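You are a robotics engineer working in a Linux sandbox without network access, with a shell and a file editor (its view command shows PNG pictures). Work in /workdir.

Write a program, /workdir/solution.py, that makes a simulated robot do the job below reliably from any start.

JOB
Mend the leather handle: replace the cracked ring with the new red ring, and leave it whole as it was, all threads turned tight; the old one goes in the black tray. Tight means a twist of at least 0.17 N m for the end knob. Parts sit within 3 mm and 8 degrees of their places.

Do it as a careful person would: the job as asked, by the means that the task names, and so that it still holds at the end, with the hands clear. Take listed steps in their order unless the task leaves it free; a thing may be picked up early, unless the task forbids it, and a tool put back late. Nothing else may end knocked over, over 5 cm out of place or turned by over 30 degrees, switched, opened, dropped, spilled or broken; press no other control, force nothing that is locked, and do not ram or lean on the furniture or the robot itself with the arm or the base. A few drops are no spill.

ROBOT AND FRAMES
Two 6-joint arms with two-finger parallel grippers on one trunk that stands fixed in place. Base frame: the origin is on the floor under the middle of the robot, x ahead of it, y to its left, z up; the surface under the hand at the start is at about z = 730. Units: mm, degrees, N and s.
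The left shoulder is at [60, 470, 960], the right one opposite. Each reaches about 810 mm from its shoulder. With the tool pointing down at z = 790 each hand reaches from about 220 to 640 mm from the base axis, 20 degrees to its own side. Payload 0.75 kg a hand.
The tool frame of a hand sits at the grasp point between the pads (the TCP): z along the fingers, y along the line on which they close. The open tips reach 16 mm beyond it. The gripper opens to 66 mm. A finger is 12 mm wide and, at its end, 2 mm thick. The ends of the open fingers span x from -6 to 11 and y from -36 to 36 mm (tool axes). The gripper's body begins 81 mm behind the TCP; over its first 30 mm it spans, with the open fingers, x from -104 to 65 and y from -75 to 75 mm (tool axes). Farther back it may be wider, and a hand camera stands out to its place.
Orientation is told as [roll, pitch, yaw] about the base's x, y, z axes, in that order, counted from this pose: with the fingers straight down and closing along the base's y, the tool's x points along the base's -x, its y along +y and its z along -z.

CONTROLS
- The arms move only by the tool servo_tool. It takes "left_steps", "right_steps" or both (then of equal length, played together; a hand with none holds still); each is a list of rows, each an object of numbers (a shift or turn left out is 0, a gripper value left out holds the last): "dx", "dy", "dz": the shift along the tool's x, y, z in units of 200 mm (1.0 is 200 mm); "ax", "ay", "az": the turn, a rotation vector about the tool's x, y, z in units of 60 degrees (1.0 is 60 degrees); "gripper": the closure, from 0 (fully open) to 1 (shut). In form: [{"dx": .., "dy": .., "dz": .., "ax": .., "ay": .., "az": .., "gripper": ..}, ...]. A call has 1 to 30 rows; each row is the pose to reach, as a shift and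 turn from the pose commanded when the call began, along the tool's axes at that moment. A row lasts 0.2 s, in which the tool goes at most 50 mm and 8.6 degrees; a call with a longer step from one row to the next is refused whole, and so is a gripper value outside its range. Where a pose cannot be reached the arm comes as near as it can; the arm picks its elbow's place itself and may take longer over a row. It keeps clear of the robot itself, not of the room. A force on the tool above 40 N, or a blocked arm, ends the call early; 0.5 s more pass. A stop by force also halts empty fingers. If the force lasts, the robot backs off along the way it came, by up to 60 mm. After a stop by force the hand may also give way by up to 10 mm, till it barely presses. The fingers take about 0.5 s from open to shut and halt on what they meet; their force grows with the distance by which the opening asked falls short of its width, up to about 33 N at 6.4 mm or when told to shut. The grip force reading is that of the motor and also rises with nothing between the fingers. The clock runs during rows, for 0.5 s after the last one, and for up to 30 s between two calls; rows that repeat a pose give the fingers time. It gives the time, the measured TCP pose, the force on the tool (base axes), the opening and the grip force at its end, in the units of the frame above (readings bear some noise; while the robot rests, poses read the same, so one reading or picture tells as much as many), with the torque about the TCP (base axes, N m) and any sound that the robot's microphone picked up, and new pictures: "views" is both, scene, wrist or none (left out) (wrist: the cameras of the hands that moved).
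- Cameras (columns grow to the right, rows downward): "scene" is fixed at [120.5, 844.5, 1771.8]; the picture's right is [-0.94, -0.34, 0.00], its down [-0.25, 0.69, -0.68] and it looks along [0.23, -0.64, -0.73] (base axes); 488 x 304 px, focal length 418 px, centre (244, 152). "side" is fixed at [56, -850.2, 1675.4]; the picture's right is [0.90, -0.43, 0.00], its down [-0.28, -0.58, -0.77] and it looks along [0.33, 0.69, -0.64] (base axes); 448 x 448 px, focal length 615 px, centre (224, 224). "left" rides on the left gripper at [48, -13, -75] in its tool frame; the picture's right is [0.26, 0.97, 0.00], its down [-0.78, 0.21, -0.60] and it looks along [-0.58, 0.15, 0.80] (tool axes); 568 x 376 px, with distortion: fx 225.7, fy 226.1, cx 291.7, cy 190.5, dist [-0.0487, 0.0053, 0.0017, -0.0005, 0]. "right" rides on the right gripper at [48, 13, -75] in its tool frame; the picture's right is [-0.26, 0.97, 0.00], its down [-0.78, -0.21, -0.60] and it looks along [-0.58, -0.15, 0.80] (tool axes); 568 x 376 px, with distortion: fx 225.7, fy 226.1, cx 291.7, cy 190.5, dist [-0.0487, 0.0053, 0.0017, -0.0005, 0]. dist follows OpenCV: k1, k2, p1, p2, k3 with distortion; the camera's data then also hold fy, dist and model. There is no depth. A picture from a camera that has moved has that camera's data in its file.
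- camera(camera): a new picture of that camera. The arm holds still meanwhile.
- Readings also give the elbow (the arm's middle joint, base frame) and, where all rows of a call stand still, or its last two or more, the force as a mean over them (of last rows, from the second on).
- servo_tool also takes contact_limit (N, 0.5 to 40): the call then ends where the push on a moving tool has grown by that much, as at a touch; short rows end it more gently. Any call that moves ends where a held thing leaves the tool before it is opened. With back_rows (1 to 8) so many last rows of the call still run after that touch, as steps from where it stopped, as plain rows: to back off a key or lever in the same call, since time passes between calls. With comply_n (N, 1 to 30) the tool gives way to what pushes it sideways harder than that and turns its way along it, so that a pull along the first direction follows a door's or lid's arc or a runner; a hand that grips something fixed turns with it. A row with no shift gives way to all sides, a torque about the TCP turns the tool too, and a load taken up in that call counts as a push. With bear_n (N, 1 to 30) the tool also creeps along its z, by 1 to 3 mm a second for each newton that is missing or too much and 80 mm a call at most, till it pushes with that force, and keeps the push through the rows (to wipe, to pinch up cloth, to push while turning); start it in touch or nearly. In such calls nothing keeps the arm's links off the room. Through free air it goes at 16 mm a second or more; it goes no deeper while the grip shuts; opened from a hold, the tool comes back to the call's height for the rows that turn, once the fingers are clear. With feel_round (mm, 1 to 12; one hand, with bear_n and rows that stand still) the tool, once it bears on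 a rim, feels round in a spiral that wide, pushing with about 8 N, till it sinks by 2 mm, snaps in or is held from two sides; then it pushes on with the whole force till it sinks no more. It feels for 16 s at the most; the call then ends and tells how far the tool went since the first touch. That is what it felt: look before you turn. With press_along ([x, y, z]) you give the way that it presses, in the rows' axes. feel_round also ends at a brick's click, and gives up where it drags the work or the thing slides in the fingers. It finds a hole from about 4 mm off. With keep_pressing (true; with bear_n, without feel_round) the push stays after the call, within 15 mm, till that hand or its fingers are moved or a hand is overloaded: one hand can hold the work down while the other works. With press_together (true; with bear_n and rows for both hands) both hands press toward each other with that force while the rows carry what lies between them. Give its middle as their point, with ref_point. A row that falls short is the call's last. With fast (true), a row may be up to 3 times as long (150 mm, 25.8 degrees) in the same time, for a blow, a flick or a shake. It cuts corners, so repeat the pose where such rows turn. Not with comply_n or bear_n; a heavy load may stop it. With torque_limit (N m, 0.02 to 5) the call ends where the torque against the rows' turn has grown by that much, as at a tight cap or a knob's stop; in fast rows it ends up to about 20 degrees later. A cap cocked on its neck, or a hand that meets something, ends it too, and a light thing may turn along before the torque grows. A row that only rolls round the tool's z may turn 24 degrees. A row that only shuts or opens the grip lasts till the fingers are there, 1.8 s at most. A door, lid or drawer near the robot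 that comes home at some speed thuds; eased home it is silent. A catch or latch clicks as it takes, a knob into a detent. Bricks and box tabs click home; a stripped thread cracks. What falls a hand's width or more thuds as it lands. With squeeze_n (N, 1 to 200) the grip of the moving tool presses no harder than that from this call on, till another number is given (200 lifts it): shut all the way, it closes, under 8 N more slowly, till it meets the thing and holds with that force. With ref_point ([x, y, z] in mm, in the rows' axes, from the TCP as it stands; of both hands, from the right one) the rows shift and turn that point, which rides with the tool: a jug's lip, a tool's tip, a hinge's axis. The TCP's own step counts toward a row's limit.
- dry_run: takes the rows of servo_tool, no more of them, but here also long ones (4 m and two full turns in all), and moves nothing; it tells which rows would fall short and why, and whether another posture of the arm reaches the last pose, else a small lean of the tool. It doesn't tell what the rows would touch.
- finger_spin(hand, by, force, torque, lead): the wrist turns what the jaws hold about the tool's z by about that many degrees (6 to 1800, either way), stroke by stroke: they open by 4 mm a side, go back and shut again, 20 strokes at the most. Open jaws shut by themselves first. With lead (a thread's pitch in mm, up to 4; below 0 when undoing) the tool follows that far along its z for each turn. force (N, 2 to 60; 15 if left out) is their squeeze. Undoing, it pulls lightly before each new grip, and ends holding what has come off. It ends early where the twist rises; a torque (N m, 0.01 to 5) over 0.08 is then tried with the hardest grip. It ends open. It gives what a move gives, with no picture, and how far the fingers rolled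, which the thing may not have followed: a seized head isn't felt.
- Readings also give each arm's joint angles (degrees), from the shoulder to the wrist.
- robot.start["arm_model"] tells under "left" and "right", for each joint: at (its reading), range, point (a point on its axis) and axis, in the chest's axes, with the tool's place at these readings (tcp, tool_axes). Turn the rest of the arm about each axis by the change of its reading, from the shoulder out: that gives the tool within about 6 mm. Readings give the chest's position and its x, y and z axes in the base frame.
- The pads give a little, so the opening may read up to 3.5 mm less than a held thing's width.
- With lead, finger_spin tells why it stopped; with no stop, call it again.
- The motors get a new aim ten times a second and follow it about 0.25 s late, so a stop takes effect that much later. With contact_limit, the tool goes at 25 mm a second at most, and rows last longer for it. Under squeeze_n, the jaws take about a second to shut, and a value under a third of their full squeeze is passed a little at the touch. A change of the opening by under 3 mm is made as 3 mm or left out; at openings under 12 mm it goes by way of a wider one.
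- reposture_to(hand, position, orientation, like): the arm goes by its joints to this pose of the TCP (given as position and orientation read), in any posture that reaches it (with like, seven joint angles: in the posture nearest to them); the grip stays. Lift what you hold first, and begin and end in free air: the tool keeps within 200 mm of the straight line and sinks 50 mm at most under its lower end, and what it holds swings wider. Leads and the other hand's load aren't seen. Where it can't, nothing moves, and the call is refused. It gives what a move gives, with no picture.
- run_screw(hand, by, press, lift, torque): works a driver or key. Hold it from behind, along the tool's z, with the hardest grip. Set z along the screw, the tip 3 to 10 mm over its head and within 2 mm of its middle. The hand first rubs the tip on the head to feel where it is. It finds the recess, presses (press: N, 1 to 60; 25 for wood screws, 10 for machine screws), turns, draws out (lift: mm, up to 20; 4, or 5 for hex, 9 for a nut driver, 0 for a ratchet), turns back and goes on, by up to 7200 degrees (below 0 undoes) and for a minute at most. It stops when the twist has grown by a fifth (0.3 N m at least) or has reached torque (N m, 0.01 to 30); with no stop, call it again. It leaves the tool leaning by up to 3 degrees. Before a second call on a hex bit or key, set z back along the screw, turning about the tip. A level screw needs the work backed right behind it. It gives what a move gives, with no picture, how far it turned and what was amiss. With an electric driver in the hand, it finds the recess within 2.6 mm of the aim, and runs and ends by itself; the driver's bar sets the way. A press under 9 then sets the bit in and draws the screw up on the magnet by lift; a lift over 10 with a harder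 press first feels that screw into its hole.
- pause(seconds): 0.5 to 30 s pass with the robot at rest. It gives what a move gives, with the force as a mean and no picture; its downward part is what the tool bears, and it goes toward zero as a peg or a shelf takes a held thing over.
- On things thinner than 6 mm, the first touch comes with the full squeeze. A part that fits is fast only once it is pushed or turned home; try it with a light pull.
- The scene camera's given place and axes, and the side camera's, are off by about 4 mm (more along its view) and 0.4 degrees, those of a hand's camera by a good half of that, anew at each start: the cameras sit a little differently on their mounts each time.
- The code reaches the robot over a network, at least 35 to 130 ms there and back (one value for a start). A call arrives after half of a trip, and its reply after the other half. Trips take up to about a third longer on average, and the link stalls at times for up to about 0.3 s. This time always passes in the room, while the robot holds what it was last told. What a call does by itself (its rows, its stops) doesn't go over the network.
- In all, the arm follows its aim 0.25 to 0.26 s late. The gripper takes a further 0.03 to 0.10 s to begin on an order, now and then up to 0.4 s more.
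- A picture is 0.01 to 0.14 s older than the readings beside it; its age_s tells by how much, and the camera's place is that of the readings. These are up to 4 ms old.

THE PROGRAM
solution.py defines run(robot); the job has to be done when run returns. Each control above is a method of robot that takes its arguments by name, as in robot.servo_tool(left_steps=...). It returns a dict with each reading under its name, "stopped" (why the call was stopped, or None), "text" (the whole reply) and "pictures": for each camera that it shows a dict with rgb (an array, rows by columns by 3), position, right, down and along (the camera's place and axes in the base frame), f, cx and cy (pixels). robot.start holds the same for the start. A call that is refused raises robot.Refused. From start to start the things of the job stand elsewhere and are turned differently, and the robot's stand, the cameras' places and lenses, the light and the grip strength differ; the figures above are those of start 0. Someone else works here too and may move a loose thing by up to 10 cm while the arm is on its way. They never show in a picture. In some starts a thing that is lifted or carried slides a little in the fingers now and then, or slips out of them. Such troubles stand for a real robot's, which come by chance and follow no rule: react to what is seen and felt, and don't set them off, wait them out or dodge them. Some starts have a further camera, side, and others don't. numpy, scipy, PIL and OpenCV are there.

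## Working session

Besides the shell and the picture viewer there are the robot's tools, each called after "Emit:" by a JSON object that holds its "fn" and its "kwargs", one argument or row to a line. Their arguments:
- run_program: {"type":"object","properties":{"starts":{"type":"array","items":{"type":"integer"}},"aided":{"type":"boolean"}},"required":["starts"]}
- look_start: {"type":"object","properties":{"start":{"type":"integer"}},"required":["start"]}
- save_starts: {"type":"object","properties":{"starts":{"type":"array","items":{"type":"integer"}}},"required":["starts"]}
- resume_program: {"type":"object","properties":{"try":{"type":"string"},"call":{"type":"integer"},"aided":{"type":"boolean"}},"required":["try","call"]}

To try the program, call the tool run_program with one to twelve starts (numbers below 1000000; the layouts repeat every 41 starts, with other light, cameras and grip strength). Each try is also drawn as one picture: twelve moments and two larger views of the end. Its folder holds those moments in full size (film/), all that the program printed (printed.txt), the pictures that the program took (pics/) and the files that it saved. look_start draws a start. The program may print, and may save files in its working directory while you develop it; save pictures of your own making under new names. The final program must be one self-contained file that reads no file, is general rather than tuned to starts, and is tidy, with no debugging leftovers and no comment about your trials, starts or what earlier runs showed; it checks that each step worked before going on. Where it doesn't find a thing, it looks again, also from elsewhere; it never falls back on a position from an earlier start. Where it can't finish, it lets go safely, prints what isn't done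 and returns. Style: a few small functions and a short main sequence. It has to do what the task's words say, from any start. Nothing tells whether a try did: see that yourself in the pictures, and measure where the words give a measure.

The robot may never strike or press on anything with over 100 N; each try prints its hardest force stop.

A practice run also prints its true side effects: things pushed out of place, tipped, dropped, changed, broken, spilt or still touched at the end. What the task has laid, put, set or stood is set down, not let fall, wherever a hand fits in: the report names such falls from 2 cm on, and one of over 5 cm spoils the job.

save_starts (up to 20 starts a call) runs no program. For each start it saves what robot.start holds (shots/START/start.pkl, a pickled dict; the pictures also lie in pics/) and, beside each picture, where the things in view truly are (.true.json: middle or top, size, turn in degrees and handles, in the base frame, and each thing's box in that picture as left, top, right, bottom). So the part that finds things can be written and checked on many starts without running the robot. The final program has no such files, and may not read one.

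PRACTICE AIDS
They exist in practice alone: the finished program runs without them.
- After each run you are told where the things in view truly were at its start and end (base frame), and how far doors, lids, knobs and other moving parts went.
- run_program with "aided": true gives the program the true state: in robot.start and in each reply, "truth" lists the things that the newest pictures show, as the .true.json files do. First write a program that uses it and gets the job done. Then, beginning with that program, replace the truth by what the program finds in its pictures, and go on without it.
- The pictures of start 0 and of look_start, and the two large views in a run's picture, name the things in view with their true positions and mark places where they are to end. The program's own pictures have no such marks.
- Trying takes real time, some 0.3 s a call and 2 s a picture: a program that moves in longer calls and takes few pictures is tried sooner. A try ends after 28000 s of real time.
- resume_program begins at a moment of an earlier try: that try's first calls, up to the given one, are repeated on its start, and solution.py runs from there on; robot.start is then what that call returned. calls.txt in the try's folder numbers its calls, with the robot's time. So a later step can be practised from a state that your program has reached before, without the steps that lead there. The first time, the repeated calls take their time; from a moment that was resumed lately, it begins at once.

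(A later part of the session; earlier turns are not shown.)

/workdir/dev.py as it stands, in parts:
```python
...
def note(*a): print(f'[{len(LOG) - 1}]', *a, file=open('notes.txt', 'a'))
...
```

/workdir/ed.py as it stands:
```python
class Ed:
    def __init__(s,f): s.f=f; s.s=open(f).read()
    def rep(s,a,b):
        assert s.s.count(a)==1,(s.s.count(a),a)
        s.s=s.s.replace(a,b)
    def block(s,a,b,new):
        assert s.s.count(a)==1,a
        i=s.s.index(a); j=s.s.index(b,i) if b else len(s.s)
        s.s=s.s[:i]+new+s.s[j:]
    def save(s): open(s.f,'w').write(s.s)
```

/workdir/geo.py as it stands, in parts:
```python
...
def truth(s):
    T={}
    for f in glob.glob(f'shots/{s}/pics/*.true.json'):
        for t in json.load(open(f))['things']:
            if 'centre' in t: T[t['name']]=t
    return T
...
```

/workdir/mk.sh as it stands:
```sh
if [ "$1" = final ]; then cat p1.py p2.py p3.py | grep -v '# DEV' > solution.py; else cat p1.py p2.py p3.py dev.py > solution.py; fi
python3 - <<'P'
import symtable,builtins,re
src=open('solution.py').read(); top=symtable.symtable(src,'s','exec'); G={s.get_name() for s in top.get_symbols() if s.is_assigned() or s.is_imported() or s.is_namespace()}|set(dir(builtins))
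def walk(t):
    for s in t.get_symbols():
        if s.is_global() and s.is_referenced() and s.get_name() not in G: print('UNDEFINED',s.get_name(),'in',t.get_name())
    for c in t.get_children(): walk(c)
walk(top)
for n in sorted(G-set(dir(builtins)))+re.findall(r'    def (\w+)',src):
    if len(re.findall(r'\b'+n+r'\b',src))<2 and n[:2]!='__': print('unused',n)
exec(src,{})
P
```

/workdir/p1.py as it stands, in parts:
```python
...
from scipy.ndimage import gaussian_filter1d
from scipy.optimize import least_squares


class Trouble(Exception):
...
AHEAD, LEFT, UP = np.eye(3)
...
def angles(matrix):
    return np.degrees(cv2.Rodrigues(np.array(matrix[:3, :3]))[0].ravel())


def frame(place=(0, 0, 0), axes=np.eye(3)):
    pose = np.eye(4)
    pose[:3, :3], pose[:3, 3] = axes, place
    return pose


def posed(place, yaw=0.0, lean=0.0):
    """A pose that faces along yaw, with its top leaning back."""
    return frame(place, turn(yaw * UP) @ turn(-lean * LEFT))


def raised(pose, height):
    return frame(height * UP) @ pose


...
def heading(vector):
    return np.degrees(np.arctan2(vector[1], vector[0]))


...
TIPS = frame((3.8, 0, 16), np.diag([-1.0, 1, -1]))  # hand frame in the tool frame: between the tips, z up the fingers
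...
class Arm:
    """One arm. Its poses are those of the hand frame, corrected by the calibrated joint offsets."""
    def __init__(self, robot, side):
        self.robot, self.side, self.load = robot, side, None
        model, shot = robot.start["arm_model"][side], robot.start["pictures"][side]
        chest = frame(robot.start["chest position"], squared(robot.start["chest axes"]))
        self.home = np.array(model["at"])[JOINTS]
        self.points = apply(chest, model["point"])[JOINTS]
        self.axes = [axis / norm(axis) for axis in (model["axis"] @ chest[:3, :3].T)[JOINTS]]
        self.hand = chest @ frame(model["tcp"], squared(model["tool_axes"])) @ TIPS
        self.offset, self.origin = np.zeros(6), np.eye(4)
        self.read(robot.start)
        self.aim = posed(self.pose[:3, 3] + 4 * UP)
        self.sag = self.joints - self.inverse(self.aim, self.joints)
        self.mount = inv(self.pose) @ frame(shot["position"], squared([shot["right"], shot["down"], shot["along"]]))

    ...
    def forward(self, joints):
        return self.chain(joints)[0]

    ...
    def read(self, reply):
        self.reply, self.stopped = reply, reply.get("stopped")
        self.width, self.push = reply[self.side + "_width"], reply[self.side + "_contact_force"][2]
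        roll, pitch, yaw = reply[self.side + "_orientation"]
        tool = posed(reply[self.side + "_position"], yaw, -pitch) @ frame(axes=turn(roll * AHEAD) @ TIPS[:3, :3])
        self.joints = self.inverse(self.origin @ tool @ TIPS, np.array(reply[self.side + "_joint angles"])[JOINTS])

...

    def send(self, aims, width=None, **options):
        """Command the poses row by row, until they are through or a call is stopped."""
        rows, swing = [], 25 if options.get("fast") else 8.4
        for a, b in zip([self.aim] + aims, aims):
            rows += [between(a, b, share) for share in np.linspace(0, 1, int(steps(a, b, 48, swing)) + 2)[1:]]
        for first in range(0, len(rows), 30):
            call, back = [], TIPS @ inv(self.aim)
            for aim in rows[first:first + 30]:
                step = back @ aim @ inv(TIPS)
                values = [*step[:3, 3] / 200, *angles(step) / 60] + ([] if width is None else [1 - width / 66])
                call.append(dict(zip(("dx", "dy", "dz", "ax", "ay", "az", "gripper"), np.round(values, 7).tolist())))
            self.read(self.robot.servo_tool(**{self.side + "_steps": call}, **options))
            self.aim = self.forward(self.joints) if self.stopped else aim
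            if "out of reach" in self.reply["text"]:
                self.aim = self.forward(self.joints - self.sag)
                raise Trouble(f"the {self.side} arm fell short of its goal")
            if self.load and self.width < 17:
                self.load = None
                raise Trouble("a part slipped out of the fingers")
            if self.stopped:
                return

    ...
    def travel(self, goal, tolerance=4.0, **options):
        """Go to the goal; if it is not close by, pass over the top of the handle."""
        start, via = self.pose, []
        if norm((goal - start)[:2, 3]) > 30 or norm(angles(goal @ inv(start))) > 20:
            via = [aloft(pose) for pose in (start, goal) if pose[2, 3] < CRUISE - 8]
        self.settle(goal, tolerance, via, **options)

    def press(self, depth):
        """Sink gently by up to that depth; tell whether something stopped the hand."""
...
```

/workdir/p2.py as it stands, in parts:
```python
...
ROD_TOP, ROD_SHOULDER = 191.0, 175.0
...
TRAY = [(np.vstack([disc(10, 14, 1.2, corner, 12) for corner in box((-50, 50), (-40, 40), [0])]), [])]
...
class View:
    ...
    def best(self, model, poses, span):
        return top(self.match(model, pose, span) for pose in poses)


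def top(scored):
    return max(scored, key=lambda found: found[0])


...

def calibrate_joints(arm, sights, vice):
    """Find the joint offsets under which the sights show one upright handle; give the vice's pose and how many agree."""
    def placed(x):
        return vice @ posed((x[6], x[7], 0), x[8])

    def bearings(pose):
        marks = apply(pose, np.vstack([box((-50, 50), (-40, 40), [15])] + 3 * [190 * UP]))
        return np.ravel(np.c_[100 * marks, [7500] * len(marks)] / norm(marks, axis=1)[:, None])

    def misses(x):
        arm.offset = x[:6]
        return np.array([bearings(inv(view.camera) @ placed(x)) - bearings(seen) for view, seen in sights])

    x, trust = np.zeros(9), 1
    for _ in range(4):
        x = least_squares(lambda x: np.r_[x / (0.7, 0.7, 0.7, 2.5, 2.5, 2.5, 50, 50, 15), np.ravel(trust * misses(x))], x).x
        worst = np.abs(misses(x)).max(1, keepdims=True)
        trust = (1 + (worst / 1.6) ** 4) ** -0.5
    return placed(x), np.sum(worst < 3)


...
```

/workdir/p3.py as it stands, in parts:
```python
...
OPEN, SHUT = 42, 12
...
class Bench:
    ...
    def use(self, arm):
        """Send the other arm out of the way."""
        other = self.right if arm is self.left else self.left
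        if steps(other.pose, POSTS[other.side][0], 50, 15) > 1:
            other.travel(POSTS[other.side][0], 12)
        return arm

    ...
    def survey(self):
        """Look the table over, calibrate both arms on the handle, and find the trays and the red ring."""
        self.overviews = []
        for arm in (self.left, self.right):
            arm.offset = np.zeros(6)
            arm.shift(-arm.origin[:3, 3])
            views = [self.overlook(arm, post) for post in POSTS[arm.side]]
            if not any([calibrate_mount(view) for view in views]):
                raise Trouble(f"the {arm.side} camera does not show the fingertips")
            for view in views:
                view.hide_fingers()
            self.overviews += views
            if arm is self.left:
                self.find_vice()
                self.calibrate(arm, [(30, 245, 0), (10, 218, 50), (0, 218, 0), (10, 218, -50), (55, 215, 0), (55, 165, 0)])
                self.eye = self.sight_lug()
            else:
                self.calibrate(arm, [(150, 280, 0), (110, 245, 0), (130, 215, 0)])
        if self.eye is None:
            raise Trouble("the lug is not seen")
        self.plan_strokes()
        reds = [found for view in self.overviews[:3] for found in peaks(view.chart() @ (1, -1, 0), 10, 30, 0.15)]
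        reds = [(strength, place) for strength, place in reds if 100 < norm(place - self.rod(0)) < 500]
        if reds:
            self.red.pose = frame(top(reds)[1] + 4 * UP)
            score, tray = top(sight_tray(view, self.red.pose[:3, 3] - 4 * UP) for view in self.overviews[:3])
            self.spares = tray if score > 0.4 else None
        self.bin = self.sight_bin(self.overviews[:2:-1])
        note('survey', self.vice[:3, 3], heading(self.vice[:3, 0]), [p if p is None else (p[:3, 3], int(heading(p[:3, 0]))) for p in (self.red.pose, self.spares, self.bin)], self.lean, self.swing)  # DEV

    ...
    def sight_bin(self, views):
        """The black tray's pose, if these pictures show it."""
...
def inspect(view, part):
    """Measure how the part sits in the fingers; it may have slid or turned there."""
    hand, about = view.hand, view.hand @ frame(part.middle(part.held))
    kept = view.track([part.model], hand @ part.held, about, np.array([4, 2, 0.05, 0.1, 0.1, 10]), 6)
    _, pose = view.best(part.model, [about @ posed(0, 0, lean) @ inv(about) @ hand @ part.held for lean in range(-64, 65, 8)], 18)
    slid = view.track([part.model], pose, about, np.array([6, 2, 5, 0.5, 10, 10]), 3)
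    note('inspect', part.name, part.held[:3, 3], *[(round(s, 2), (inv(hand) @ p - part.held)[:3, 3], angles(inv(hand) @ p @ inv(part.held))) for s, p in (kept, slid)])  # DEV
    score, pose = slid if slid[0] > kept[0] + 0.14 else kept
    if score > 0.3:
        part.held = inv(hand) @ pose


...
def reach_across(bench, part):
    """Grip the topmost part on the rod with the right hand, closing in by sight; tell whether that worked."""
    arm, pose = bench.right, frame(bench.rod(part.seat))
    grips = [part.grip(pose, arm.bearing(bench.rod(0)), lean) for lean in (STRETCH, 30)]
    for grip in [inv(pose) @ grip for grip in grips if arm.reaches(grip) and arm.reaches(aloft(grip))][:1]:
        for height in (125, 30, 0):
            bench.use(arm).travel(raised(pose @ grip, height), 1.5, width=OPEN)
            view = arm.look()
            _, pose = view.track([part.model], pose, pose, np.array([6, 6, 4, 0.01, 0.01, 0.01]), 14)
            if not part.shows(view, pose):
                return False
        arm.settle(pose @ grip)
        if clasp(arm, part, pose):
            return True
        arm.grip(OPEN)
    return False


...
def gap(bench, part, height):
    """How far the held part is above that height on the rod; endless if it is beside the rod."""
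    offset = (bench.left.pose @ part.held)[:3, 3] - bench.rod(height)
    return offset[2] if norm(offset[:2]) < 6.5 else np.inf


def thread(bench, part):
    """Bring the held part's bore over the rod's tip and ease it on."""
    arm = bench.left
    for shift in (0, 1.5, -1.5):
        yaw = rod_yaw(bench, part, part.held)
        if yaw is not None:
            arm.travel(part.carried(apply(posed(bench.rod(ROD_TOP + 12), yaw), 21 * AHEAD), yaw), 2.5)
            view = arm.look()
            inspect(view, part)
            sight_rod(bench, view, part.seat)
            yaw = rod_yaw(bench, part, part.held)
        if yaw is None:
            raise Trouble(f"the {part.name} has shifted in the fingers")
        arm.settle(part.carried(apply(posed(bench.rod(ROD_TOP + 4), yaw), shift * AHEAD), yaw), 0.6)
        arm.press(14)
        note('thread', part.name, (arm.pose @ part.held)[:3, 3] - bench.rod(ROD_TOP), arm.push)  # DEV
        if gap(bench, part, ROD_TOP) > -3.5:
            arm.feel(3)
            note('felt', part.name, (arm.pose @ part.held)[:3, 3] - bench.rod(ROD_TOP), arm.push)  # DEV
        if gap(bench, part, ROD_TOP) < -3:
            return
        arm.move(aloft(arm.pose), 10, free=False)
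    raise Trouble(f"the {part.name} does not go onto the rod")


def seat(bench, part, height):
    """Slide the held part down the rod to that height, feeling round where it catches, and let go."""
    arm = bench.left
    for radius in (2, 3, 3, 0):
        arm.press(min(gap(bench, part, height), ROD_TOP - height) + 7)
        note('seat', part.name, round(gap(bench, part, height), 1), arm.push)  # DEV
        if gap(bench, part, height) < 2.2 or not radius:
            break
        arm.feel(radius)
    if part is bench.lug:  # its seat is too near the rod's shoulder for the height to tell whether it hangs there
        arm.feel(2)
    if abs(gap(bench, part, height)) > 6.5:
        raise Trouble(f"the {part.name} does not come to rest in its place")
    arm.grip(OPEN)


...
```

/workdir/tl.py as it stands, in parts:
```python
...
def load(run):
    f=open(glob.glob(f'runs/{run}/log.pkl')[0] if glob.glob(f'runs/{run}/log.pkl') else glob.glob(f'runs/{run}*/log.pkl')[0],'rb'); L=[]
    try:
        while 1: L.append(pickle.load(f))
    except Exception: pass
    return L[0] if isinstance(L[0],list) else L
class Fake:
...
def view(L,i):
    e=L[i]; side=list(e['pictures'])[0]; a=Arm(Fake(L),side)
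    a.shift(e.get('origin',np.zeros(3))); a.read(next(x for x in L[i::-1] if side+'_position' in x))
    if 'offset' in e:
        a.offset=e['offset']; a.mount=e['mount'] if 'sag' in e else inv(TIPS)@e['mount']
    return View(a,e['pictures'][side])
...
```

```bash
cd /workdir && python3 - <<'E'
from tl import *
for run,idx in (('015_start10',(422,445,462)),('015_start4',(346,)),('015_start16',(432,)),('015_start5',(356,))):
    L=load(run); a=Arm(Fake(L),'left')
    def meas(i): a.read(L[i]); return a.forward(a.joints)
    for i in idx:
        j=next(k for k in range(i+1,len(L)) if 'settle' in L[k]['where']); n=next(k for k in range(j+1,len(L)) if 'aim' in L[k])
        st=[k for k in range(i+1,n) if L[k].get('stopped')]
        t0=meas(j)@inv(L[n]['aim'])@L[i+1]['aim']; m=meas(i)
        print(run,i,st,'before: aim-meas',(L[i]['aim']-meas(i-1))[:3,3],'moved',(m-meas(i-1))[:3,3],angles(m@inv(meas(i-1))),'| true-meas',(t0-m)[:3,3],angles(t0@inv(m)),'| true-believed',(t0-L[i+1]['aim'])[:3,3],angles(t0@inv(L[i+1]['aim'])))
print(L[356]['text'][-400:]); print(L[356].keys())
E
python3 tl.py 015_start10 416 427 | cut -c1-160
```

```text
015_start10 422 [] before: aim-meas [0. 0. 0.] moved [ 1.1 -0.  -1.5] [-2.2  0.1 -3.3] | true-meas [25.3 21.  -4.4] [ 1.1 -0.2  3.4] | true-believed [26.4 21.  -5.9] [-1.1 -0.2  0.1]
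015_start10 445 [] before: aim-meas [-0.2 -0.3 -4.7] moved [ -5.7  -4.3 -77.2] [ 0.3 -0.8 -1.7] | true-meas [6.9 2.3 5.9] [-0.4 -0.5  0.2] | true-believed [  1.5  -1.8 -66.6] [-0.1 -1.2 -1.4]
015_start10 462 [] before: aim-meas [-1.   1.4 -4.2] moved [  0.3   0.4 -81.7] [0.1 0.1 0.4] | true-meas [ 0.6  0.7 -0.8] [ 0.1  0.3 -0. ] | true-believed [  1.9  -0.3 -78.3] [0.2 0.2 0.1]
015_start4 346 [] before: aim-meas [0. 0. 0.] moved [ 0.3 -0.4 -0.6] [-0.2 -0.4 -0.1] | true-meas [ 1.6 -0.   3.4] [-0.5 -0.3  0.4] | true-believed [ 1.9 -0.4  2.8] [-0.7 -0.7  0.3]
015_start16 432 [] before: aim-meas [0. 0. 0.] moved [-0.8  0.3 -1.1] [-0.5 -0.8  1.4] | true-meas [-4.  -3.5  5.3] [-0.4  0.1 -1.1] | true-believed [-4.7 -3.3  4.2] [-0.9 -0.7  0.3]
015_start5 356 [] before: aim-meas [0. 0. 0.] moved [ 5.5 -6.6 -1.7] [-0.6 -0.3  0.4] | true-meas [ 0.2  3.2 -7.9] [ 0.8  0.7 -0.4] | true-believed [ 5.7 -3.4 -9.6] [0.1 0.4 0. ]
_torque: [0.02, -0.05, -0.03]
right_width: 66.1
right_finger_force: 0.1
right_joint angles: [9.5, -33.9, 0.0, 109.0, 0.1, 96.6, 11.3]
right_elbow: [-56.1, -488.9, 1242.0]
left joints allow a turn about the tool's z of: [170.0, -170.0]
the left tool went since the first touch: [2.6, -2.5, -0.2]
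chest position: [-0.2, 0.0, 960.2]
chest axes: [[1.0, 0.0, 0.0001], [0.0, 1.0, 0.0], [-0.0001, 0.0, 1.0]]
dict_keys(['stopped', 'text', 'time', 'left_position', 'left_orientation', 'left_contact_force', 'left_mean force', 'left_ft_torque', 'left_width', 'left_finger_force', 'left_joint angles', 'left_elbow', 'right_position', 'right_orientation', 'right_contact_force', 'right_mean force', 'right_ft_torque', 'right_width', 'right_finger_force', 'right_joint angles', 'right_elbow', "left joints allow a turn about the tool's z of", 'the left tool went since the first touch', 'chest position', 'chest axes', 'truth', 'pictures', 'call', 'args', 'where', 'wall', 'cpu', 'side', 'origin', 'offset', 'mount', 'sag', 'joints', 'width', 'load', 'aim', 'part', 'vice', 'poses', 'trays'])
416 l 919 settle<thread<put_on<a [383.9  12.8 928.9] -88 err [-0.7 -0.8  0.7] F [1 0 1] -0.05 w 21.8
417 l 920 settle<thread<put_on<a [384.3  14.5 928.2] -88 err [-0.3  0.8 -0. ] F [1 0 0] -0.03 w 21.8
418 l 922 settle<thread<put_on<a [384.5  15.2 926.9] -88 err [-0.1  1.6 -1.3] F [-1  2  0] -0.04 w 21.8
419 l 925 move<press<thread<put_ [385.2  14.3 915.3] -88 err [ 0.6 -0.9  2.4] F [-1  2  1] 0.02 w 21.8
420 l 928 move<press<seat<put_on [384.8  14.6 905.5] -88 err [-0.4  0.3  7.6] F [-1  1  3] -0.01 w 21.8 stopped in row 10 (left hand): the force on the tool cha
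421 l 930 move<press<seat<put_on [384.8  15.5 906.9] -88 err [-0.4  1.2  9. ] F [-2  2 -2] 0.0 w 21.8 stopped in row 6 (left hand): the force on the tool change
422 l 948 feel<seat<put_on<attem [385.8  15.4 905.4] -92 F [-6 -3  5] 0.05 w 21.8 the left tool went since the first touch: [0.4, 1.5, -0.2]
423 l 949 grip<seat<put_on<attem [409.7  35.4 892.5] -91 F [ 2 -3  0] 0.04 w 41.9
424 l 955 settle<travel<approach [422.  222.7 753.6] -38 err [ 23.1  18.2 -12.8] F [0 0 2] -0.03 w 41.9
425 l 956 settle<travel<approach [401.3 208.8 766.1] -38 err [ 2.4  4.3 -0.3] F [0 1 2] 0.0 w 41.9
426 l 958 settle<travel<approach [399.  206.2 766.3] -38 err [ 0.1  1.7 -0.2] F [0 0 1] 0.02 w 41.9
427 look<sight_part<approach<pick_
```

```bash
cd /workdir && sed -n 418,426p runs/015_start10/calls.txt | cut -c1-150; cp solution.py keep015.py; cat > solution.py <<'E'
def run(robot):
    r = robot.start
    def show(t, r): print(t, r['time'], r['left_position'], r['left_orientation'], r['left_contact_force'], r['left_width'], r['stopped'], [l for l in r['text'].split('\n') if not l.startswith(('time','left_','right_','chest'))])
    show('start', r)
    def sync(r):
        return robot.reposture_to(hand='left', position=r['left_position'], orientation=r['left_orientation'], like=r['left_joint angles'])
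    r = sync(r); show('sync', r)
    r = robot.servo_tool(left_steps=[{'gripper': 0.36}] * 3); show('open', r)
    r = robot.servo_tool(left_steps=[{'dz': -0.1}, {'dz': -0.2}, {'dz': -0.3}]); show('up', r)
    for k in range(3):
        r = sync(r); show('sync', r)
    print(robot.dry_run(left_steps=[{'dz': -0.1}])['text'])
E
```

```text
418 922.4 s servo_tool
419 925.6 s servo_tool
420 928.5 s servo_tool
421 930.4 s servo_tool
422 948.0 s servo_tool
423 949.0 s servo_tool
424 955.1 s servo_tool
425 956.7 s servo_tool
426 958.3 s servo_tool
```

Emit:
{"fn": "resume_program", "kwargs": {
  "try": "015_start10",
  "call": 422,
  "aided": true
}}

```text
start 10: the program ran to its end; ended at 954 s after 7 calls; force stops 0; side effects: none; picture: runs/016_start10/film.png
truly, at the start (base frame, mm): handle vice middle [385.0, 9.0, 825.0], turned -87.0 degrees; brown ring middle [384.0, 9.0, 801.0], turned -87.0 degrees; cream ring middle [384.0, 9.0, 815.0], turned -87.0 degrees; red ring middle [354.0, 296.0, 741.0], turned -67.0 degrees; cream ring middle [384.0, 9.0, 843.0], turned -87.0 degrees; green ring middle [384.0, 9.0, 857.0], turned -87.0 degrees; cream ring middle [384.0, 9.0, 871.0], turned -87.0 degrees; brown ring middle [384.0, 9.0, 885.0], turned -87.0 degrees; ferrule middle [384.0, 9.0, 897.0], turned -87.0 degrees; strap lug middle [384.0, -2.0, 906.0], turned -87.0 degrees; end knob middle [384.0, 9.0, 921.0], turned -87.0 degrees; cracked ring middle [384.0, 9.0, 829.0], turned -87.0 degrees; black tray top [376.0, -293.0, 734.0], turned -85.0 degrees; black tray middle [376.0, -293.0, 737.0], turned -85.0 degrees; spares tray middle [354.0, 296.0, 737.0], turned -67.0 degrees
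truly, at the end (base frame, mm): handle vice middle [385.0, 9.0, 825.0], turned -87.0 degrees; brown ring middle [384.0, 9.0, 801.0], turned -87.0 degrees; cream ring middle [384.0, 9.0, 815.0], turned -87.0 degrees; red ring middle [384.0, 9.0, 829.0], turned -51.0 degrees; cream ring middle [384.0, 9.0, 843.0], turned -90.0 degrees; green ring middle [384.0, 9.0, 856.0], turned -95.0 degrees; cream ring middle [384.0, 8.0, 870.0], turned -58.0 degrees; brown ring middle [384.0, 8.0, 884.0], turned -90.0 degrees; ferrule middle [384.0, 9.0, 896.0], turned -93.0 degrees; strap lug middle [383.0, -2.0, 905.0], turned -92.0 degrees; end knob middle [400.0, 201.0, 741.0], turned -5.0 degrees; cracked ring middle [384.0, -286.0, 741.0], turned 150.0 degrees; black tray top [376.0, -293.0, 734.0], turned -85.0 degrees; leaflet middle [669.0, -26.0, 863.0], turned -92.0 degrees; spares tray middle [354.0, 296.0, 737.0], turned -67.0 degrees; black tray middle [376.0, -293.0, 737.0], turned -85.0 degrees
start 948.0 [385.2, 14.5, 924.5] [-2.0, -16.7, -86.9] [-5.0, -3.0, 4.9] 21.8 None ["left joints allow a turn about the tool's z of: [130.0, -210.0]", 'the left tool went since the first touch: [0.4, 1.5, -0.2]']
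sync 948.9 [385.1, 14.5, 924.6] [-2.0, -16.7, -87.0] [-0.3, 0.6, 6.5] 21.8 None []
open 950.3 [384.6, 14.9, 919.1] [-2.4, -16.2, -86.8] [0.1, -0.5, 1.3] 41.9 None ["left joints allow a turn about the tool's z of: [130.0, -210.0]"]
up 951.5 [381.1, 32.8, 956.7] [-3.9, -14.4, -86.9] [0.6, -0.9, -2.0] 41.9 None ["left joints allow a turn about the tool's z of: [130.0, -210.0]"]
sync 952.3 [380.3, 33.6, 951.8] [-4.3, -13.8, -86.9] [-0.1, -0.1, 1.5] 41.9 None []
sync 953.1 [379.3, 34.9, 945.2] [-4.9, -13.1, -86.8] [-1.3, 1.2, 0.5] 41.9 None []
sync 954.0 [379.1, 35.1, 940.3] [-5.2, -12.7, -86.7] [-0.3, -0.2, 0.8] 41.9 None []
every row is in reach
```

```bash
cd /workdir && cat > e.py <<'E'
from ed import Ed
e=Ed('p1.py')
e.rep('from scipy.optimize import least_squares\n','from scipy.optimize import least_squares\nfrom scipy.spatial.transform import Rotation\n')
e.rep('self.robot, self.side, self.load = robot, side, None','self.robot, self.side, self.load, self.stopped = robot, side, None, None')
e.rep('''        self.reply, self.stopped = reply, reply.get("stopped")
        self.width, self.push = reply[self.side + "_width"], reply[self.side + "_contact_force"][2]
''','''        self.reply, self.width, self.push = reply, reply[self.side + "_width"], reply[self.side + "_contact_force"][2]
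''')
e.rep('''    def send(self, aims''','''    def relax(self):
        """After a call that has left the commanded pose unknown, command the one that holds the arm where it is."""
        self.aim = self.forward(self.joints - self.sag)
        position = (inv(self.origin) @ self.aim @ inv(TIPS))[:3, 3]
        orientation = Rotation.from_matrix(self.aim[:3, :3]).as_euler("xyz", degrees=True)
        with suppress(self.robot.Refused):
            self.read(self.robot.reposture_to(hand=self.side, position=position.tolist(), orientation=orientation.tolist(),
                                              like=list(self.reply[self.side + "_joint angles"])))

    def send(self, aims''')
e.rep('''            self.aim = self.forward(self.joints) if self.stopped else aim
            if "out of reach" in self.reply["text"]:
                self.aim = self.forward(self.joints - self.sag)
''','''            self.aim, self.stopped, short = aim, self.reply["stopped"], "out of reach" in self.reply["text"]
            if self.stopped or short or "bear_n" in options:
                self.relax()
            if short:
''')
e.save()
e=Ed('p2.py')
e.rep('def calibrate_joints(arm, sights, vice):','def calibrate_joints(arm, sights, vice):')
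e.rep('''    x, trust = np.zeros(9), 1
''','''    doubt = (50, 50, 15) if arm.side == "left" else (10, 10, 1)  # the left arm has placed the vice for the right one
    x, trust = np.zeros(9), 1
''')
e.rep('2.5, 2.5, 2.5, 50, 50, 15)','2.5, 2.5, 2.5, *doubt)')
e.save()
e=Ed('p3.py')
e.rep('''    _, pose = view.best(part.model, [about @ posed(0, 0, lean) @ inv(about) @ hand @ part.held for lean in range(-64, 65, 8)], 18)
''','''    poses = [about @ posed(0, 0, lean) @ inv(about) @ hand @ part.held for lean in range(-64, 65, 8)]
    _, pose = view.best(part.model, [kept[1]] + [pose for pose in poses if (inv(pose) @ view.camera)[2, 3] > -12], 18)
''')
e.rep('''        for height in (125, 30, 0):
            bench.use(arm).travel(raised(pose @ grip, height), 1.5, width=OPEN)
''','''        for distance in (140, 30, 0):
            bench.use(arm).travel(pose @ grip @ frame(distance * UP), 1.5, width=OPEN)
''')
e.rep('np.array([6, 6, 4, 0.01, 0.01, 0.01]), 14)','np.array([6, 6, 4, 0.01, 0.01, 0.01]), 24)')
e.rep('self.spares = tray if score > 0.4 else None','self.spares = posed(self.red.pose[:3, 3] - 4 * UP, heading(tray[:3, 0])) if score > 0.4 else None')
e.rep('        if gap(bench, part, ROD_TOP) > -3.5:','        if -3.5 < gap(bench, part, ROD_TOP) < 10:')
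e.rep('        arm.press(min(gap(bench, part, height), ROD_TOP - height) + 7)','        arm.press(min(gap(bench, part, height), ROD_TOP - height) + 7)')
e.rep('        if gap(bench, part, height) < 2.2 or not radius:','        if not (radius and 2.2 < gap(bench, part, height) < np.inf):')
e.save()
E
python3 t7.py x 014 015 > /tmp/before.txt; python3 e.py;  python3 t7.py x 014 015 > /tmp/after.txt; paste /tmp/before.txt /tmp/after.txt | cut -c1-200; grep -A14 "put_on \['red" runs/015_start4/notes.txt | cut -c1-200;  grep survey runs/015_start4/notes.txt
```

```text
0 0.44 0.62 5.0 3.0 dz1.2 [-0.2 -5.4  9.4] sh[-22.  10.]	0 0.44 0.62 5.0 3.0 dz1.2 [-1.7 -2.7  9.7] sh[-24.  14.]
10 0.70 0.59 6.0 3.0 dz0.6  sh[ 8. -1.]	10 0.70 0.59 6.0 3.0 dz0.6  sh[0. 4.]
16 0.72 0.59 6.0 3.0 dz0.8 [-6.9 -9.5  7.1] sh[11. -4.]	16 0.72 0.59 6.0 3.0 dz0.8 [ -9.3 -10.    5.8] sh[ 7. -4.]
2 0.70 0.64 6.0 2.0 dz-0.4 [-3.3 -3.2  4.1] sh[-3.  1.]	2 0.70 0.64 6.0 2.0 dz-0.4 [-5.4 -0.   4.7] sh[-6.  5.]
21 0.72 0.61 6.0 3.0 dz0.5  sh[ 1. -5.]	21 0.72 0.61 6.0 3.0 dz0.5  sh[-2. -4.]
3 0.70 0.68 6.0 3.0 dz-0.2 [-6.3 -5.1  2.1] sh[-10.   6.]	3 0.70 0.68 6.0 3.0 dz-0.2 [-4.5 -5.4  2.2] sh[-7.  5.]
30 0.69 0.64 5.0 3.0 dz0.0 [-9.1 -5.1  5.4] sh[-0.  2.]	30 0.69 0.64 5.0 3.0 dz0.0 [-7.8 -5.5  5.6] sh[1. 2.]
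35 0.75 0.57 6.0 3.0 dz0.3 [-19.5 -32.3  13.5] sh[-3. -6.]	35 0.75 0.57 6.0 3.0 dz0.3 [ -8.2 -10.   -0.7] sh[-2. -6.]
4 0.75 0.59 6.0 3.0 dz-0.1 [-0.2 -7.8  5.6] sh[ 10. -25.]	4 0.75 0.59 6.0 3.0 dz-0.1 [ 42.6  30.3 -21.8] sh[ -1. -17.]
5 0.62 0.62 6.0 3.0 dz0.0  sh[-5. 11.]	5 0.62 0.62 6.0 3.0 dz0.0  sh[-7. 13.]
53 0.48 0.67 6.0 3.0 dz2.1 [-5.9  5.4  0.2] sh[-18.  -0.]	53 0.48 0.67 6.0 3.0 dz2.1 [-10.6   0.3   4.3] sh[-17.   2.]
7 0.70 0.53 6.0 3.0 dz-0.9 [-2.4 -4.7  9.9] sh[-14.  -4.]	7 0.70 0.53 6.0 3.0 dz-0.9 [-4.1 -3.   9.9] sh[-17.  -2.]
10 0.70 0.62 6.0 3.0 dz0.5 [ 2.4 -9.2 13.1] sh[ 9. -5.]	10 0.70 0.62 6.0 3.0 dz0.5 [-1.3 -5.3 13. ] sh[-1.  2.]
16 0.70 0.58 6.0 3.0 dz0.7 [-7.8 -9.3  6.3] sh[10. -4.]	16 0.70 0.55 6.0 3.0 dz0.7 [-9.  -8.   6.8] sh[ 7. -2.]
4 0.76 0.56 6.0 3.0 dz-0.1 [ 29.7  18.2 -15.5] sh[  5. -23.]	4 0.76 0.56 6.0 3.0 dz-0.1 [-8.3 -5.   6.7] sh[ -5. -17.]
5 0.57 0.60 6.0 3.0 dz1.1  sh[-3. 10.]	5 0.57 0.60 6.0 3.0 dz1.1  sh[-5. 12.]
[212] STEP put_on ['red ring'] 443.9
[216] red ring shows 0.38 -0.05 [0.01, 0.01] [356.1 480.7 746.5] 89
[225] leads red ring [(0.54, [362.0, 454.0]), (0.5, [360.0, 450.0]), (0.5, [362.0, 454.0]), (0.16, [438.0, 226.0]), (0.13, [444.0, 204.0]), (0.11, [430.0, 200.0])]
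[228] red ring shows 0.93 0.88 [0.89, -0.08] [362.5 453.3 734. ] 0
[230] red ring shows 0.93 0.88 [0.85, -0.08] [362.1 453.  734. ] 0
[233] red ring shows 0.89 0.81 [0.77, -0.03] [361.5 453.1 734. ] 0
[234] clasp red ring 24.1 [ 0.6  0.7 -6.5]
[237] inspect red ring [ 0.6  0.  -6.5] (0.8, array([-0.6, -0.2, -0. ]), array([-0. , -0. ,  3.2])) (0.81, array([-0.1, -0.1, -1.3]), array([-0.1,  0.4, -0.2]))
[237] rod 0.63 0.82 [-0.3 -0.8 -0. ]
[241] thread red ring [-0.4  0.6 -9.6] 1.8
[243] seat red ring 82.7 4.0
[246] seat red ring -0.4 5.1
[247] STEP put_on ['lower cream ring'] 562.7
[249] lower cream ring shows 0.68 0.53 [0.05, 0.1] [349.7 325.3 730.3] 0
[251] lower cream ring shows 0.78 0.62 [0.04, 0.11] [349.  325.5 730.3] 0
[0] STEP survey [] 0.0
[37] survey [424.5 223.9 730. ] -83.99216742598358 [(array([364., 486., 734.]), 0), (array([371.5, 501.4, 699.4]), 98), (array([433.2, -92.7, 727.1]), 90)] 0 110
```

```bash
cd /workdir && python3 - <<'E'
from geo import *
import collections
for n in ('spares tray','black tray','cracked ring','green ring'):
    print(n,collections.Counter(str(truth(s)[n]['size']) for s in range(40) if n in truth(s)))
E
cat > t6.py <<'E'
import tl
from tl import *
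N=[]; tl.note=lambda *a:N.append(a)
for run in sys.argv[1:]:
    L=load(run); b=Bench(Fake(L)); o=[]
    for i,e in enumerate(L):
        if e['where'].startswith('look<thread'):
            v=view(L,i); p=next(q for q in b.parts if q.name==e['part']['name']); p.held=h=e['part']['held']; inspect(v,p)
            n=N[-1]; o.append(f"{p.name[:3]}{i}:{n[3][0]}/{n[4][0]}"+(f" {n[4][1]}{n[4][2]}" if n[4][0]>n[3][0]+.14 else ''))
    print(run,*o)
E
python3 t6.py 015_start5 015_start16 015_start10 015_start4
```

```text
spares tray Counter({'[120.0, 100.0, 14.0]': 33})
black tray Counter({'[120.0, 100.0, 14.0]': 37})
cracked ring Counter({'[26.0, 25.0, 14.0]': 40})
green ring Counter({'[26.0, 25.0, 14.0]': 40})
015_start5 red305:0.88/0.93 low327:0.59/0.77 [ 2.4 -0.1 -4. ][-0.  -1.8  1.2] gre348:0.78/0.91 gre362:0.66/0.92 [ 2.6  1.4 -4.4][ 0.4  0.4 -5.2] gre378:0.85/0.92 upp398:0.58/0.76 [ 3.  -0.2 -4.9][ 0.  -2.   1.2] upp418:0.61/0.77 [ 2.4 -0.1 -3.5][-0. -2.  1.] bro437:0.52/0.91 [ 4.1  0.4 -6.9][ 0.2 -0.2 -1.7] bro454:0.67/0.92 [ 3.   0.6 -4.8][ 0.  -0.7 -3.7] bro473:0.59/0.91 [ 3.3  0.5 -5.2][ 0.  -1.1 -1.5] bro490:0.64/0.91 [ 3.5  0.6 -5.5][ 0.  -1.2 -2.1] bro509:0.59/0.92 [ 3.9  0.4 -5.8][ 0.2 -1.4 -2.1] bro525:0.64/0.9 [ 3.1  0.6 -5.3][-0.  -1.4 -3.3] bro540:0.62/0.91 [ 3.3  0.6 -5.3][ 0.2 -1.7 -2.5]
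015_start16 red282:0.89/0.91 low298:0.76/0.76 gre317:0.81/0.93 upp336:0.74/0.76 bro355:0.88/0.93 fer375:0.56/0.52 fer387:-0.01/0.46 [  4.9  -1.2 -11.3][ 0.4 47.8 -1. ] fer404:0.49/0.55 lug423:0.7/0.86 [-0.4 -0.  -1.7][ -1.    8.6 -13. ] kno444:0.85/0.86
015_start10 red289:0.88/0.9 low310:0.77/0.79 gre333:0.86/0.91 upp355:0.79/0.81 bro375:0.9/0.91 fer392:0.66/0.67 lug412:0.65/0.7 kno436:0.86/0.84 kno453:0.63/0.67 kno468:0.71/0.7 kno504:0.59/0.64
015_start4 red237:0.8/0.81 low255:0.82/0.81 gre271:0.67/0.68 upp288:0.8/0.81 bro306:0.75/0.76 fer320:0.69/0.71 lug338:0.84/0.83 kno356:0.9/0.89
```

```bash
cd /workdir && for r in 5 16 10 4; do echo == $r; grep -E "inspect|thread|felt" runs/015_start$r/notes.txt | sed -E 's/array//g; s/ +/ /g; s/, \(\[[^]]*\]\)\)/)/g' | head -21 | cut -c1-130; done
```

```text
== 5
[305] inspect red ring [-4.7 -0. -6.9] (0.88, ([ 0.1, -0.3, -0. ])) (0.94, ([ 1.5, 0.5, -2.6]))
[311] thread red ring [-0.5 -0.3 -7.6] 1.4
[327] inspect lower cream ring [-3.3 0. -3.9] (0.59, ([-0.3, -1. , -0. ])) (0.71, ([-4.4, -1.8, 5.7]))
[333] thread lower cream ring [-1.2 0.4 -8.2] 1.9
[348] inspect green ring [-3.9 -0. -3.8] (0.78, ([ 0.4, -0.9, -0. ])) (0.86, ([-4.3, -1.7, 6.3]))
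[355] thread green ring [ 2.6 -2.1 0.6] -0.6
[356] felt green ring [ 8.1 -8.8 -1. ] 5.7
[362] inspect green ring [-3.6 -1. -3.8] (0.66, ([-0.2, 0.1, -0. ])) (0.88, ([-4.5, -0.7, 5.8]))
[364] inspect green ring [-8.1 -1.6 2. ] (0.87, ([ 0.1, -0.2, 0. ])) (0.79, ([ 0.9, -0.9, -0.1]))
[378] inspect green ring [-3.5 0. -3.8] (0.85, ([-0.2, -0.4, -0. ])) (0.92, ([ 1.7, 0.5, -3.2]))
[383] thread green ring [ 0. -1.1 -8.1] 0.0
[398] inspect upper cream ring [-3.2 -0. -3.6] (0.58, ([-0.3, -1.3, -0. ])) (0.74, ([-3.9, -1.9, 5. ]))
[400] inspect upper cream ring [-7.1 -1.9 1.3] (0.78, ([-0., -0., -0.])) (0.7, ([-0.4, 0.6, 0.9]))
[418] inspect upper cream ring [-4.8 -0. -3.9] (0.61, ([ 0.1, -0.7, -0. ])) (0.77, ([ 2.4, -0.1, -3.5]))
[423] thread upper cream ring [ 1.4 -1.4 -5.2] 1.5
[437] inspect brown ring [-4.2 0.1 -3.7] (0.52, ([-0.2, -1.5, -0. ])) (0.91, ([-3.1, -1.8, 3.7]))
[439] inspect brown ring [-7.2 -1.7 0.1] (0.9, ([ 0.1, -0.1, 0. ])) (0.87, ([ 0.8, -0.6, -0.3]))
[454] inspect brown ring [-4.3 -0.1 -3.6] (0.67, ([-0. , -0.8, -0. ])) (0.9, ([-4.2, -1.4, 5.7]))
[456] inspect brown ring [-8.4 -1.5 2.1] (0.91, ([ 0.1, -0.3, 0. ])) (0.87, ([ 0.7, -1. , 0. ]))
[473] inspect brown ring [-3.5 0. -2. ] (0.59, ([-0.1, -0.9, -0. ])) (0.88, ([-4.1, -1.5, 5.3]))
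[475] inspect brown ring [-7.6 -1.5 3.3] (0.87, ([ 0.1, -0.4, 0. ])) (0.84, ([ 0.8, -1.1, 0. ]))
== 16
[282] inspect red ring [-3.5 0. -6.8] (0.89, ([ 0.6, -0.4, -0. ])) (0.91, ([ 1.7, 0.2, -2.1]))
[286] thread red ring [ 1. -0.6 -7.2] 1.6
[298] inspect lower cream ring [-3. 0. -4.] (0.76, ([-0.1, -0.4, -0. ])) (0.76, ([ 1.4, -0.2, -2.3]))
[302] thread lower cream ring [-0.9 0.3 -9.5] 1.0
[317] inspect green ring [-1.6 0. -4.1] (0.81, ([-1.6, -1.1, -0. ])) (0.93, ([ 0.7, 0.2, -4.8]))
[324] thread green ring [-1. -1. 1.7] 3.8
[325] felt green ring [ -1.4 0.6 -56.5] 3.9
[336] inspect upper cream ring [-3.7 0. -4.1] (0.74, ([ 0.6, -0.4, -0. ])) (0.76, ([ 1.7, -0.2, -1.7]))
[342] thread upper cream ring [-0.1 -0.7 -6.7] 1.8
[355] inspect brown ring [-3.1 -0. -4.3] (0.88, ([ 0.3, -0.9, -0. ])) (0.93, ([ 2. , 0.1, -3.4]))
[361] thread brown ring [-1.8 0.4 -7.4] 1.1
[375] inspect ferrule [-1.4 -0.1 -2. ] (0.56, ([ 0.7, -0.9, -0. ])) (0.52, ([ 1. , -0.4, -1.1]))
[382] thread ferrule [ 3.7 -2.1 -0.2] -0.1
[383] felt ferrule [10.6 -8. -9.5] 0.1
[387] inspect ferrule [-0.7 -1. -2.1] (-0.01, ([2.7, 1.6, 0. ])) (0.46, ([ 4.9, -1.2, -11.3]))
[389] inspect ferrule [ 4.2 -2.1 -13.4] (0.66, ([-0.9, -0.5, 0. ])) (0.67, ([ 2. , 3.2, -8.8]))
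[404] inspect ferrule [-1.4 -0. -2.6] (0.49, ([-0.5, -0.5, 0. ])) (0.56, ([-1. , -0.6, 0.8]))
[408] thread ferrule [ 0.1 -0.4 -7.6] 1.2
[423] inspect lug [-2.5 0. -2.4] (0.7, ([-0.1, -0.4, -0. ])) (0.74, ([-0.8, -0.5, -0.6]))
[429] thread lug [ 0.1 -0.3 -5. ] 2.3
[444] inspect knob [-2.3 -0.1 -4.4] (0.85, ([ 0.2, -0. , -0. ])) (0.86, ([ 0.5, -0.1, 0.2]))
== 10
[247] inspect cracked ring [-3.9 0. -5.4] (0.78, ([-1.7, -0.1, -0. ])) (0.84, ([ 0.5, -0. , -3.6]))
[289] inspect red ring [-2. 0. -5.1] (0.88, ([-0.1, -0.4, -0. ])) (0.9, ([ 1. , -0.1, -1.8]))
[296] thread red ring [ 1. -1.3 -8.4] 0.8
[310] inspect lower cream ring [-2.8 0. -3.6] (0.77, ([-0.3, -0. , -0. ])) (0.79, ([ 1. , 0.2, -2.4]))
[317] thread lower cream ring [ 0.5 -0.3 -6.4] 1.7
[333] inspect green ring [-2.6 -0.1 -3.5] (0.86, ([ 0.3, -0.7, -0. ])) (0.91, ([ 1.9, -0. , -3. ]))
[340] thread green ring [-0.8 0.4 -6.7] 1.9
[355] inspect upper cream ring [-2.9 -0. -4.7] (0.79, ([ 0.5, -0.2, -0. ])) (0.81, ([ 1.9, 0.1, -2.7]))
[363] thread upper cream ring [ 1. -1.7 0.2] 0.7
[364] felt upper cream ring [ -0.2 0.8 -55.9] 2.8
[375] inspect brown ring [-1.8 -0. -5.1] (0.9, ([-0.2, 0.1, -0. ])) (0.91, ([ 0. , -0. , -0.5]))
[381] thread brown ring [ 0.5 -0.4 -9.6] 1.0
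[392] inspect ferrule [-0.3 0. -1.9] (0.66, ([-0.3, 0.4, 0. ])) (0.67, ([-1.1, 0.3, 1.2]))
[399] thread ferrule [ 0.1 0.9 -7.6] 0.3
[412] inspect lug [-2.7 -0. -2.8] (0.65, ([ 1.8, -0.4, -0. ])) (0.7, ([ 1.4, -0.5, 0.5]))
[419] thread lug [ 0.5 0.7 -8.6] 0.8
[436] inspect knob [-3. 0. -4.2] (0.86, ([ 0.5, -0.4, -0. ])) (0.84, ([ 0.8, -0.4, 1.9]))
[444] thread knob [-22.3 -22.7 7.1] 0.4
[445] felt knob [-28.1 -26.9 -70.1] 1.8
[453] inspect knob [-2.5 -0.3 -4.2] (0.63, ([-0. , -0.1, -0. ])) (0.67, ([ 0.1, -0.2, 1.6]))
[461] thread knob [ 5.9 -6.2 81.7] 0.4
== 4
[237] inspect red ring [ 0.6 0. -6.5] (0.8, ([-0.6, -0.2, -0. ])) (0.81, ([-0.1, -0.1, -1.3]))
[241] thread red ring [-0.4 0.6 -9.6] 1.8
[255] inspect lower cream ring [-1.6 -0.1 -3.4] (0.82, ([ 0.3, -0.4, -0. ])) (0.82, ([ 1. , -0.3, -1.1]))
[258] thread lower cream ring [-0.6 -0.6 -8.4] 1.7
[271] inspect green ring [-1.6 0. -4. ] (0.67, ([ 0.6, -0.3, -0. ])) (0.68, ([ 1.2, -0.1, -1.4]))
[276] thread green ring [-0.8 0.2 -9.4] 0.6
[288] inspect upper cream ring [ 0.1 -0. -3.9] (0.8, ([ 0.1, -0.4, -0. ])) (0.81, ([ 0.6, -0.3, -0.6]))
[292] thread upper cream ring [ -0.7 1.1 -10.4] 2.3
[306] inspect brown ring [ 0.4 -0. -3.3] (0.75, ([-0.3, -0.4, -0. ])) (0.76, ([ 0.9, -0.2, -2. ]))
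[309] thread brown ring [-0.1 0.7 -5.1] 1.3
[320] inspect ferrule [-1.5 -0. -1.9] (0.69, ([ 0.3, -0.4, -0. ])) (0.7, ([ 0.7, -0.3, -1.1]))
[323] thread ferrule [-0.2 0.6 -9.9] 0.9
[338] inspect lug [-1.4 0. -2. ] (0.84, ([ 0.3, -0.3, -0. ])) (0.83, ([ 0.5, -0.2, -0.4]))
[342] thread lug [ 0.2 0.5 -10. ] 0.4
[356] inspect knob [-0. -0.1 -3.5] (0.9, ([ 0.4, -0.1, -0. ])) (0.89, ([ 0.6, -0. , -1. ]))
[361] thread knob [ 0.1 -0.4 -4.9] 3.8
```

```bash
cd /workdir && cat > e.py <<'E'
from ed import Ed
e=Ed('p3.py')
e.block('        if reds:\n','        self.bin = self.sight_bin(self.overviews','''        if reds:
            place = top(reds)[1]
            score, tray = top(view.best(TRAY, [posed(place, yaw) for yaw in range(0, 180, 5)], 12) for view in self.overviews[:3])
            self.red.pose, self.spares = frame(place + 4 * UP), tray if score > 0.3 else None
            note('spares', score)  # DEV
''')
e.save()
E
python3 e.py; bash mk.sh
```

```text
UNDEFINED scored in top
unused say
unused things
```

Emit:
{"fn": "run_program", "kwargs": {
  "starts": [5,21,1],
  "aided": true
}}

```text
start 5: the program ran to its end; ended at 1272 s after 663 calls; force stops 0; side effects: none; picture: runs/017_start5/film.png
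truly, at the start (base frame, mm): handle vice middle [432.0, 18.0, 825.0], turned -87.0 degrees; brown ring middle [431.0, 18.0, 801.0], turned -87.0 degrees; cream ring middle [431.0, 18.0, 815.0], turned -87.0 degrees; red ring middle [373.0, 303.0, 741.0], turned -66.0 degrees; cream ring middle [431.0, 18.0, 843.0], turned -87.0 degrees; green ring middle [431.0, 18.0, 857.0], turned -87.0 degrees; cream ring middle [431.0, 18.0, 871.0], turned -87.0 degrees; brown ring middle [431.0, 18.0, 885.0], turned -87.0 degrees; ferrule middle [431.0, 18.0, 897.0], turned -87.0 degrees; strap lug middle [431.0, 8.0, 906.0], turned -87.0 degrees; end knob middle [431.0, 18.0, 921.0], turned -87.0 degrees; cracked ring middle [431.0, 18.0, 829.0], turned -87.0 degrees; black tray top [437.0, -288.0, 734.0], turned -77.0 degrees; spares tray middle [373.0, 303.0, 737.0], turned -66.0 degrees; black tray middle [437.0, -288.0, 737.0], turned -77.0 degrees
truly, at the end (base frame, mm): handle vice middle [428.0, 17.0, 825.0], turned -90.0 degrees; brown ring middle [427.0, 17.0, 801.0], turned -90.0 degrees; cream ring middle [426.0, 16.0, 815.0], turned -90.0 degrees; red ring middle [427.0, 17.0, 829.0], turned -52.0 degrees; cream ring middle [426.0, 17.0, 843.0], turned -12.0 degrees; green ring middle [427.0, 17.0, 857.0], turned -89.0 degrees; cream ring middle [427.0, 17.0, 871.0], turned -72.0 degrees; brown ring middle [427.0, 17.0, 885.0], turned -60.0 degrees; ferrule middle [427.0, 17.0, 897.0], turned -51.0 degrees; strap lug middle [427.0, 7.0, 906.0], turned -88.0 degrees; end knob middle [427.0, 17.0, 921.0], turned -129.0 degrees; cracked ring middle [446.0, -284.0, 741.0], turned -86.0 degrees; black tray top [437.0, -288.0, 734.0], turned -77.0 degrees
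put on the lug: the fingers missed the lug
The handle is mended.

start 21: the program ran to its end; ended at 1138 s after 589 calls; force stops 0; side effects: none; picture: runs/017_start21/film.png
truly, at the start (base frame, mm): handle vice middle [371.0, 8.0, 825.0], turned -94.0 degrees; brown ring middle [370.0, 8.0, 801.0], turned -94.0 degrees; cream ring middle [370.0, 8.0, 815.0], turned -94.0 degrees; red ring middle [349.0, 306.0, 741.0], turned -99.0 degrees; cream ring middle [370.0, 8.0, 843.0], turned -94.0 degrees; green ring middle [370.0, 8.0, 857.0], turned -94.0 degrees; cream ring middle [370.0, 8.0, 871.0], turned -94.0 degrees; brown ring middle [370.0, 8.0, 885.0], turned -94.0 degrees; ferrule middle [370.0, 8.0, 897.0], turned -94.0 degrees; strap lug middle [369.0, -2.0, 906.0], turned -94.0 degrees; end knob middle [370.0, 8.0, 921.0], turned -94.0 degrees; cracked ring middle [370.0, 8.0, 829.0], turned -94.0 degrees; black tray top [390.0, -289.0, 734.0], turned -90.0 degrees; black tray middle [390.0, -289.0, 737.0], turned -90.0 degrees; spares tray middle [349.0, 306.0, 737.0], turned -99.0 degrees; leaflet middle [669.0, -46.0, 863.0], turned -90.0 degrees
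truly, at the end (base frame, mm): handle vice middle [369.0, 8.0, 825.0], turned -95.0 degrees; brown ring middle [368.0, 8.0, 801.0], turned -95.0 degrees; cream ring middle [368.0, 8.0, 815.0], turned -95.0 degrees; red ring middle [368.0, 9.0, 829.0], turned -97.0 degrees; cream ring middle [368.0, 9.0, 843.0], turned -94.0 degrees; green ring middle [368.0, 9.0, 857.0], turned -94.0 degrees; cream ring middle [368.0, 9.0, 871.0], turned -64.0 degrees; brown ring middle [368.0, 9.0, 885.0], turned -95.0 degrees; ferrule middle [368.0, 9.0, 897.0], turned -64.0 degrees; strap lug middle [367.0, -2.0, 906.0], turned -94.0 degrees; end knob middle [368.0, 8.0, 921.0], turned -138.0 degrees; cracked ring middle [399.0, -287.0, 741.0], turned -88.0 degrees; black tray top [390.0, -289.0, 734.0], turned -90.0 degrees; black tray middle [390.0, -289.0, 737.0], turned -90.0 degrees; spares tray middle [349.0, 306.0, 737.0], turned -99.0 degrees
The handle is mended.

start 1: the program ran to its end; ended at 1229 s after 536 calls; force stops 0; side effects: none; picture: runs/017_start1/film.png
truly, at the start (base frame, mm): handle vice middle [374.0, 62.0, 825.0], turned -96.0 degrees; brown ring middle [373.0, 63.0, 801.0], turned -96.0 degrees; cream ring middle [373.0, 63.0, 815.0], turned -96.0 degrees; red ring middle [342.0, 347.0, 741.0], turned -77.0 degrees; cream ring middle [373.0, 63.0, 843.0], turned -96.0 degrees; green ring middle [373.0, 63.0, 857.0], turned -96.0 degrees; cream ring middle [373.0, 63.0, 871.0], turned -96.0 degrees; brown ring middle [373.0, 63.0, 885.0], turned -96.0 degrees; ferrule middle [373.0, 63.0, 897.0], turned -96.0 degrees; strap lug middle [372.0, 52.0, 906.0], turned -96.0 degrees; end knob middle [373.0, 63.0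, 921.0], turned -96.0 degrees; cracked ring middle [373.0, 63.0, 829.0], turned -96.0 degrees; black tray top [419.0, -240.0, 734.0], turned -101.0 degrees; spares tray middle [342.0, 347.0, 737.0], turned -77.0 degrees; black tray middle [419.0, -240.0, 737.0], turned -101.0 degrees
truly, at the end (base frame, mm): handle vice middle [374.0, 62.0, 825.0], turned -96.0 degrees; brown ring middle [373.0, 62.0, 801.0], turned -96.0 degrees; cream ring middle [373.0, 62.0, 815.0], turned -96.0 degrees; red ring middle [372.0, 63.0, 829.0], turned -105.0 degrees; cream ring middle [372.0, 62.0, 843.0], turned -91.0 degrees; green ring middle [372.0, 62.0, 857.0], turned -104.0 degrees; cream ring middle [372.0, 63.0, 871.0], turned -162.0 degrees; brown ring middle [372.0, 62.0, 885.0], turned -94.0 degrees; ferrule middle [372.0, 62.0, 897.0], turned -64.0 degrees; strap lug middle [371.0, 52.0, 906.0], turned -95.0 degrees; end knob middle [373.0, 62.0, 921.0], turned 148.0 degrees; cracked ring middle [425.0, -236.0, 741.0], turned -92.0 degrees; black tray top [419.0, -240.0, 734.0], turned -101.0 degrees; spares tray middle [342.0, 347.0, 737.0], turned -77.0 degrees
The handle is mended.
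```

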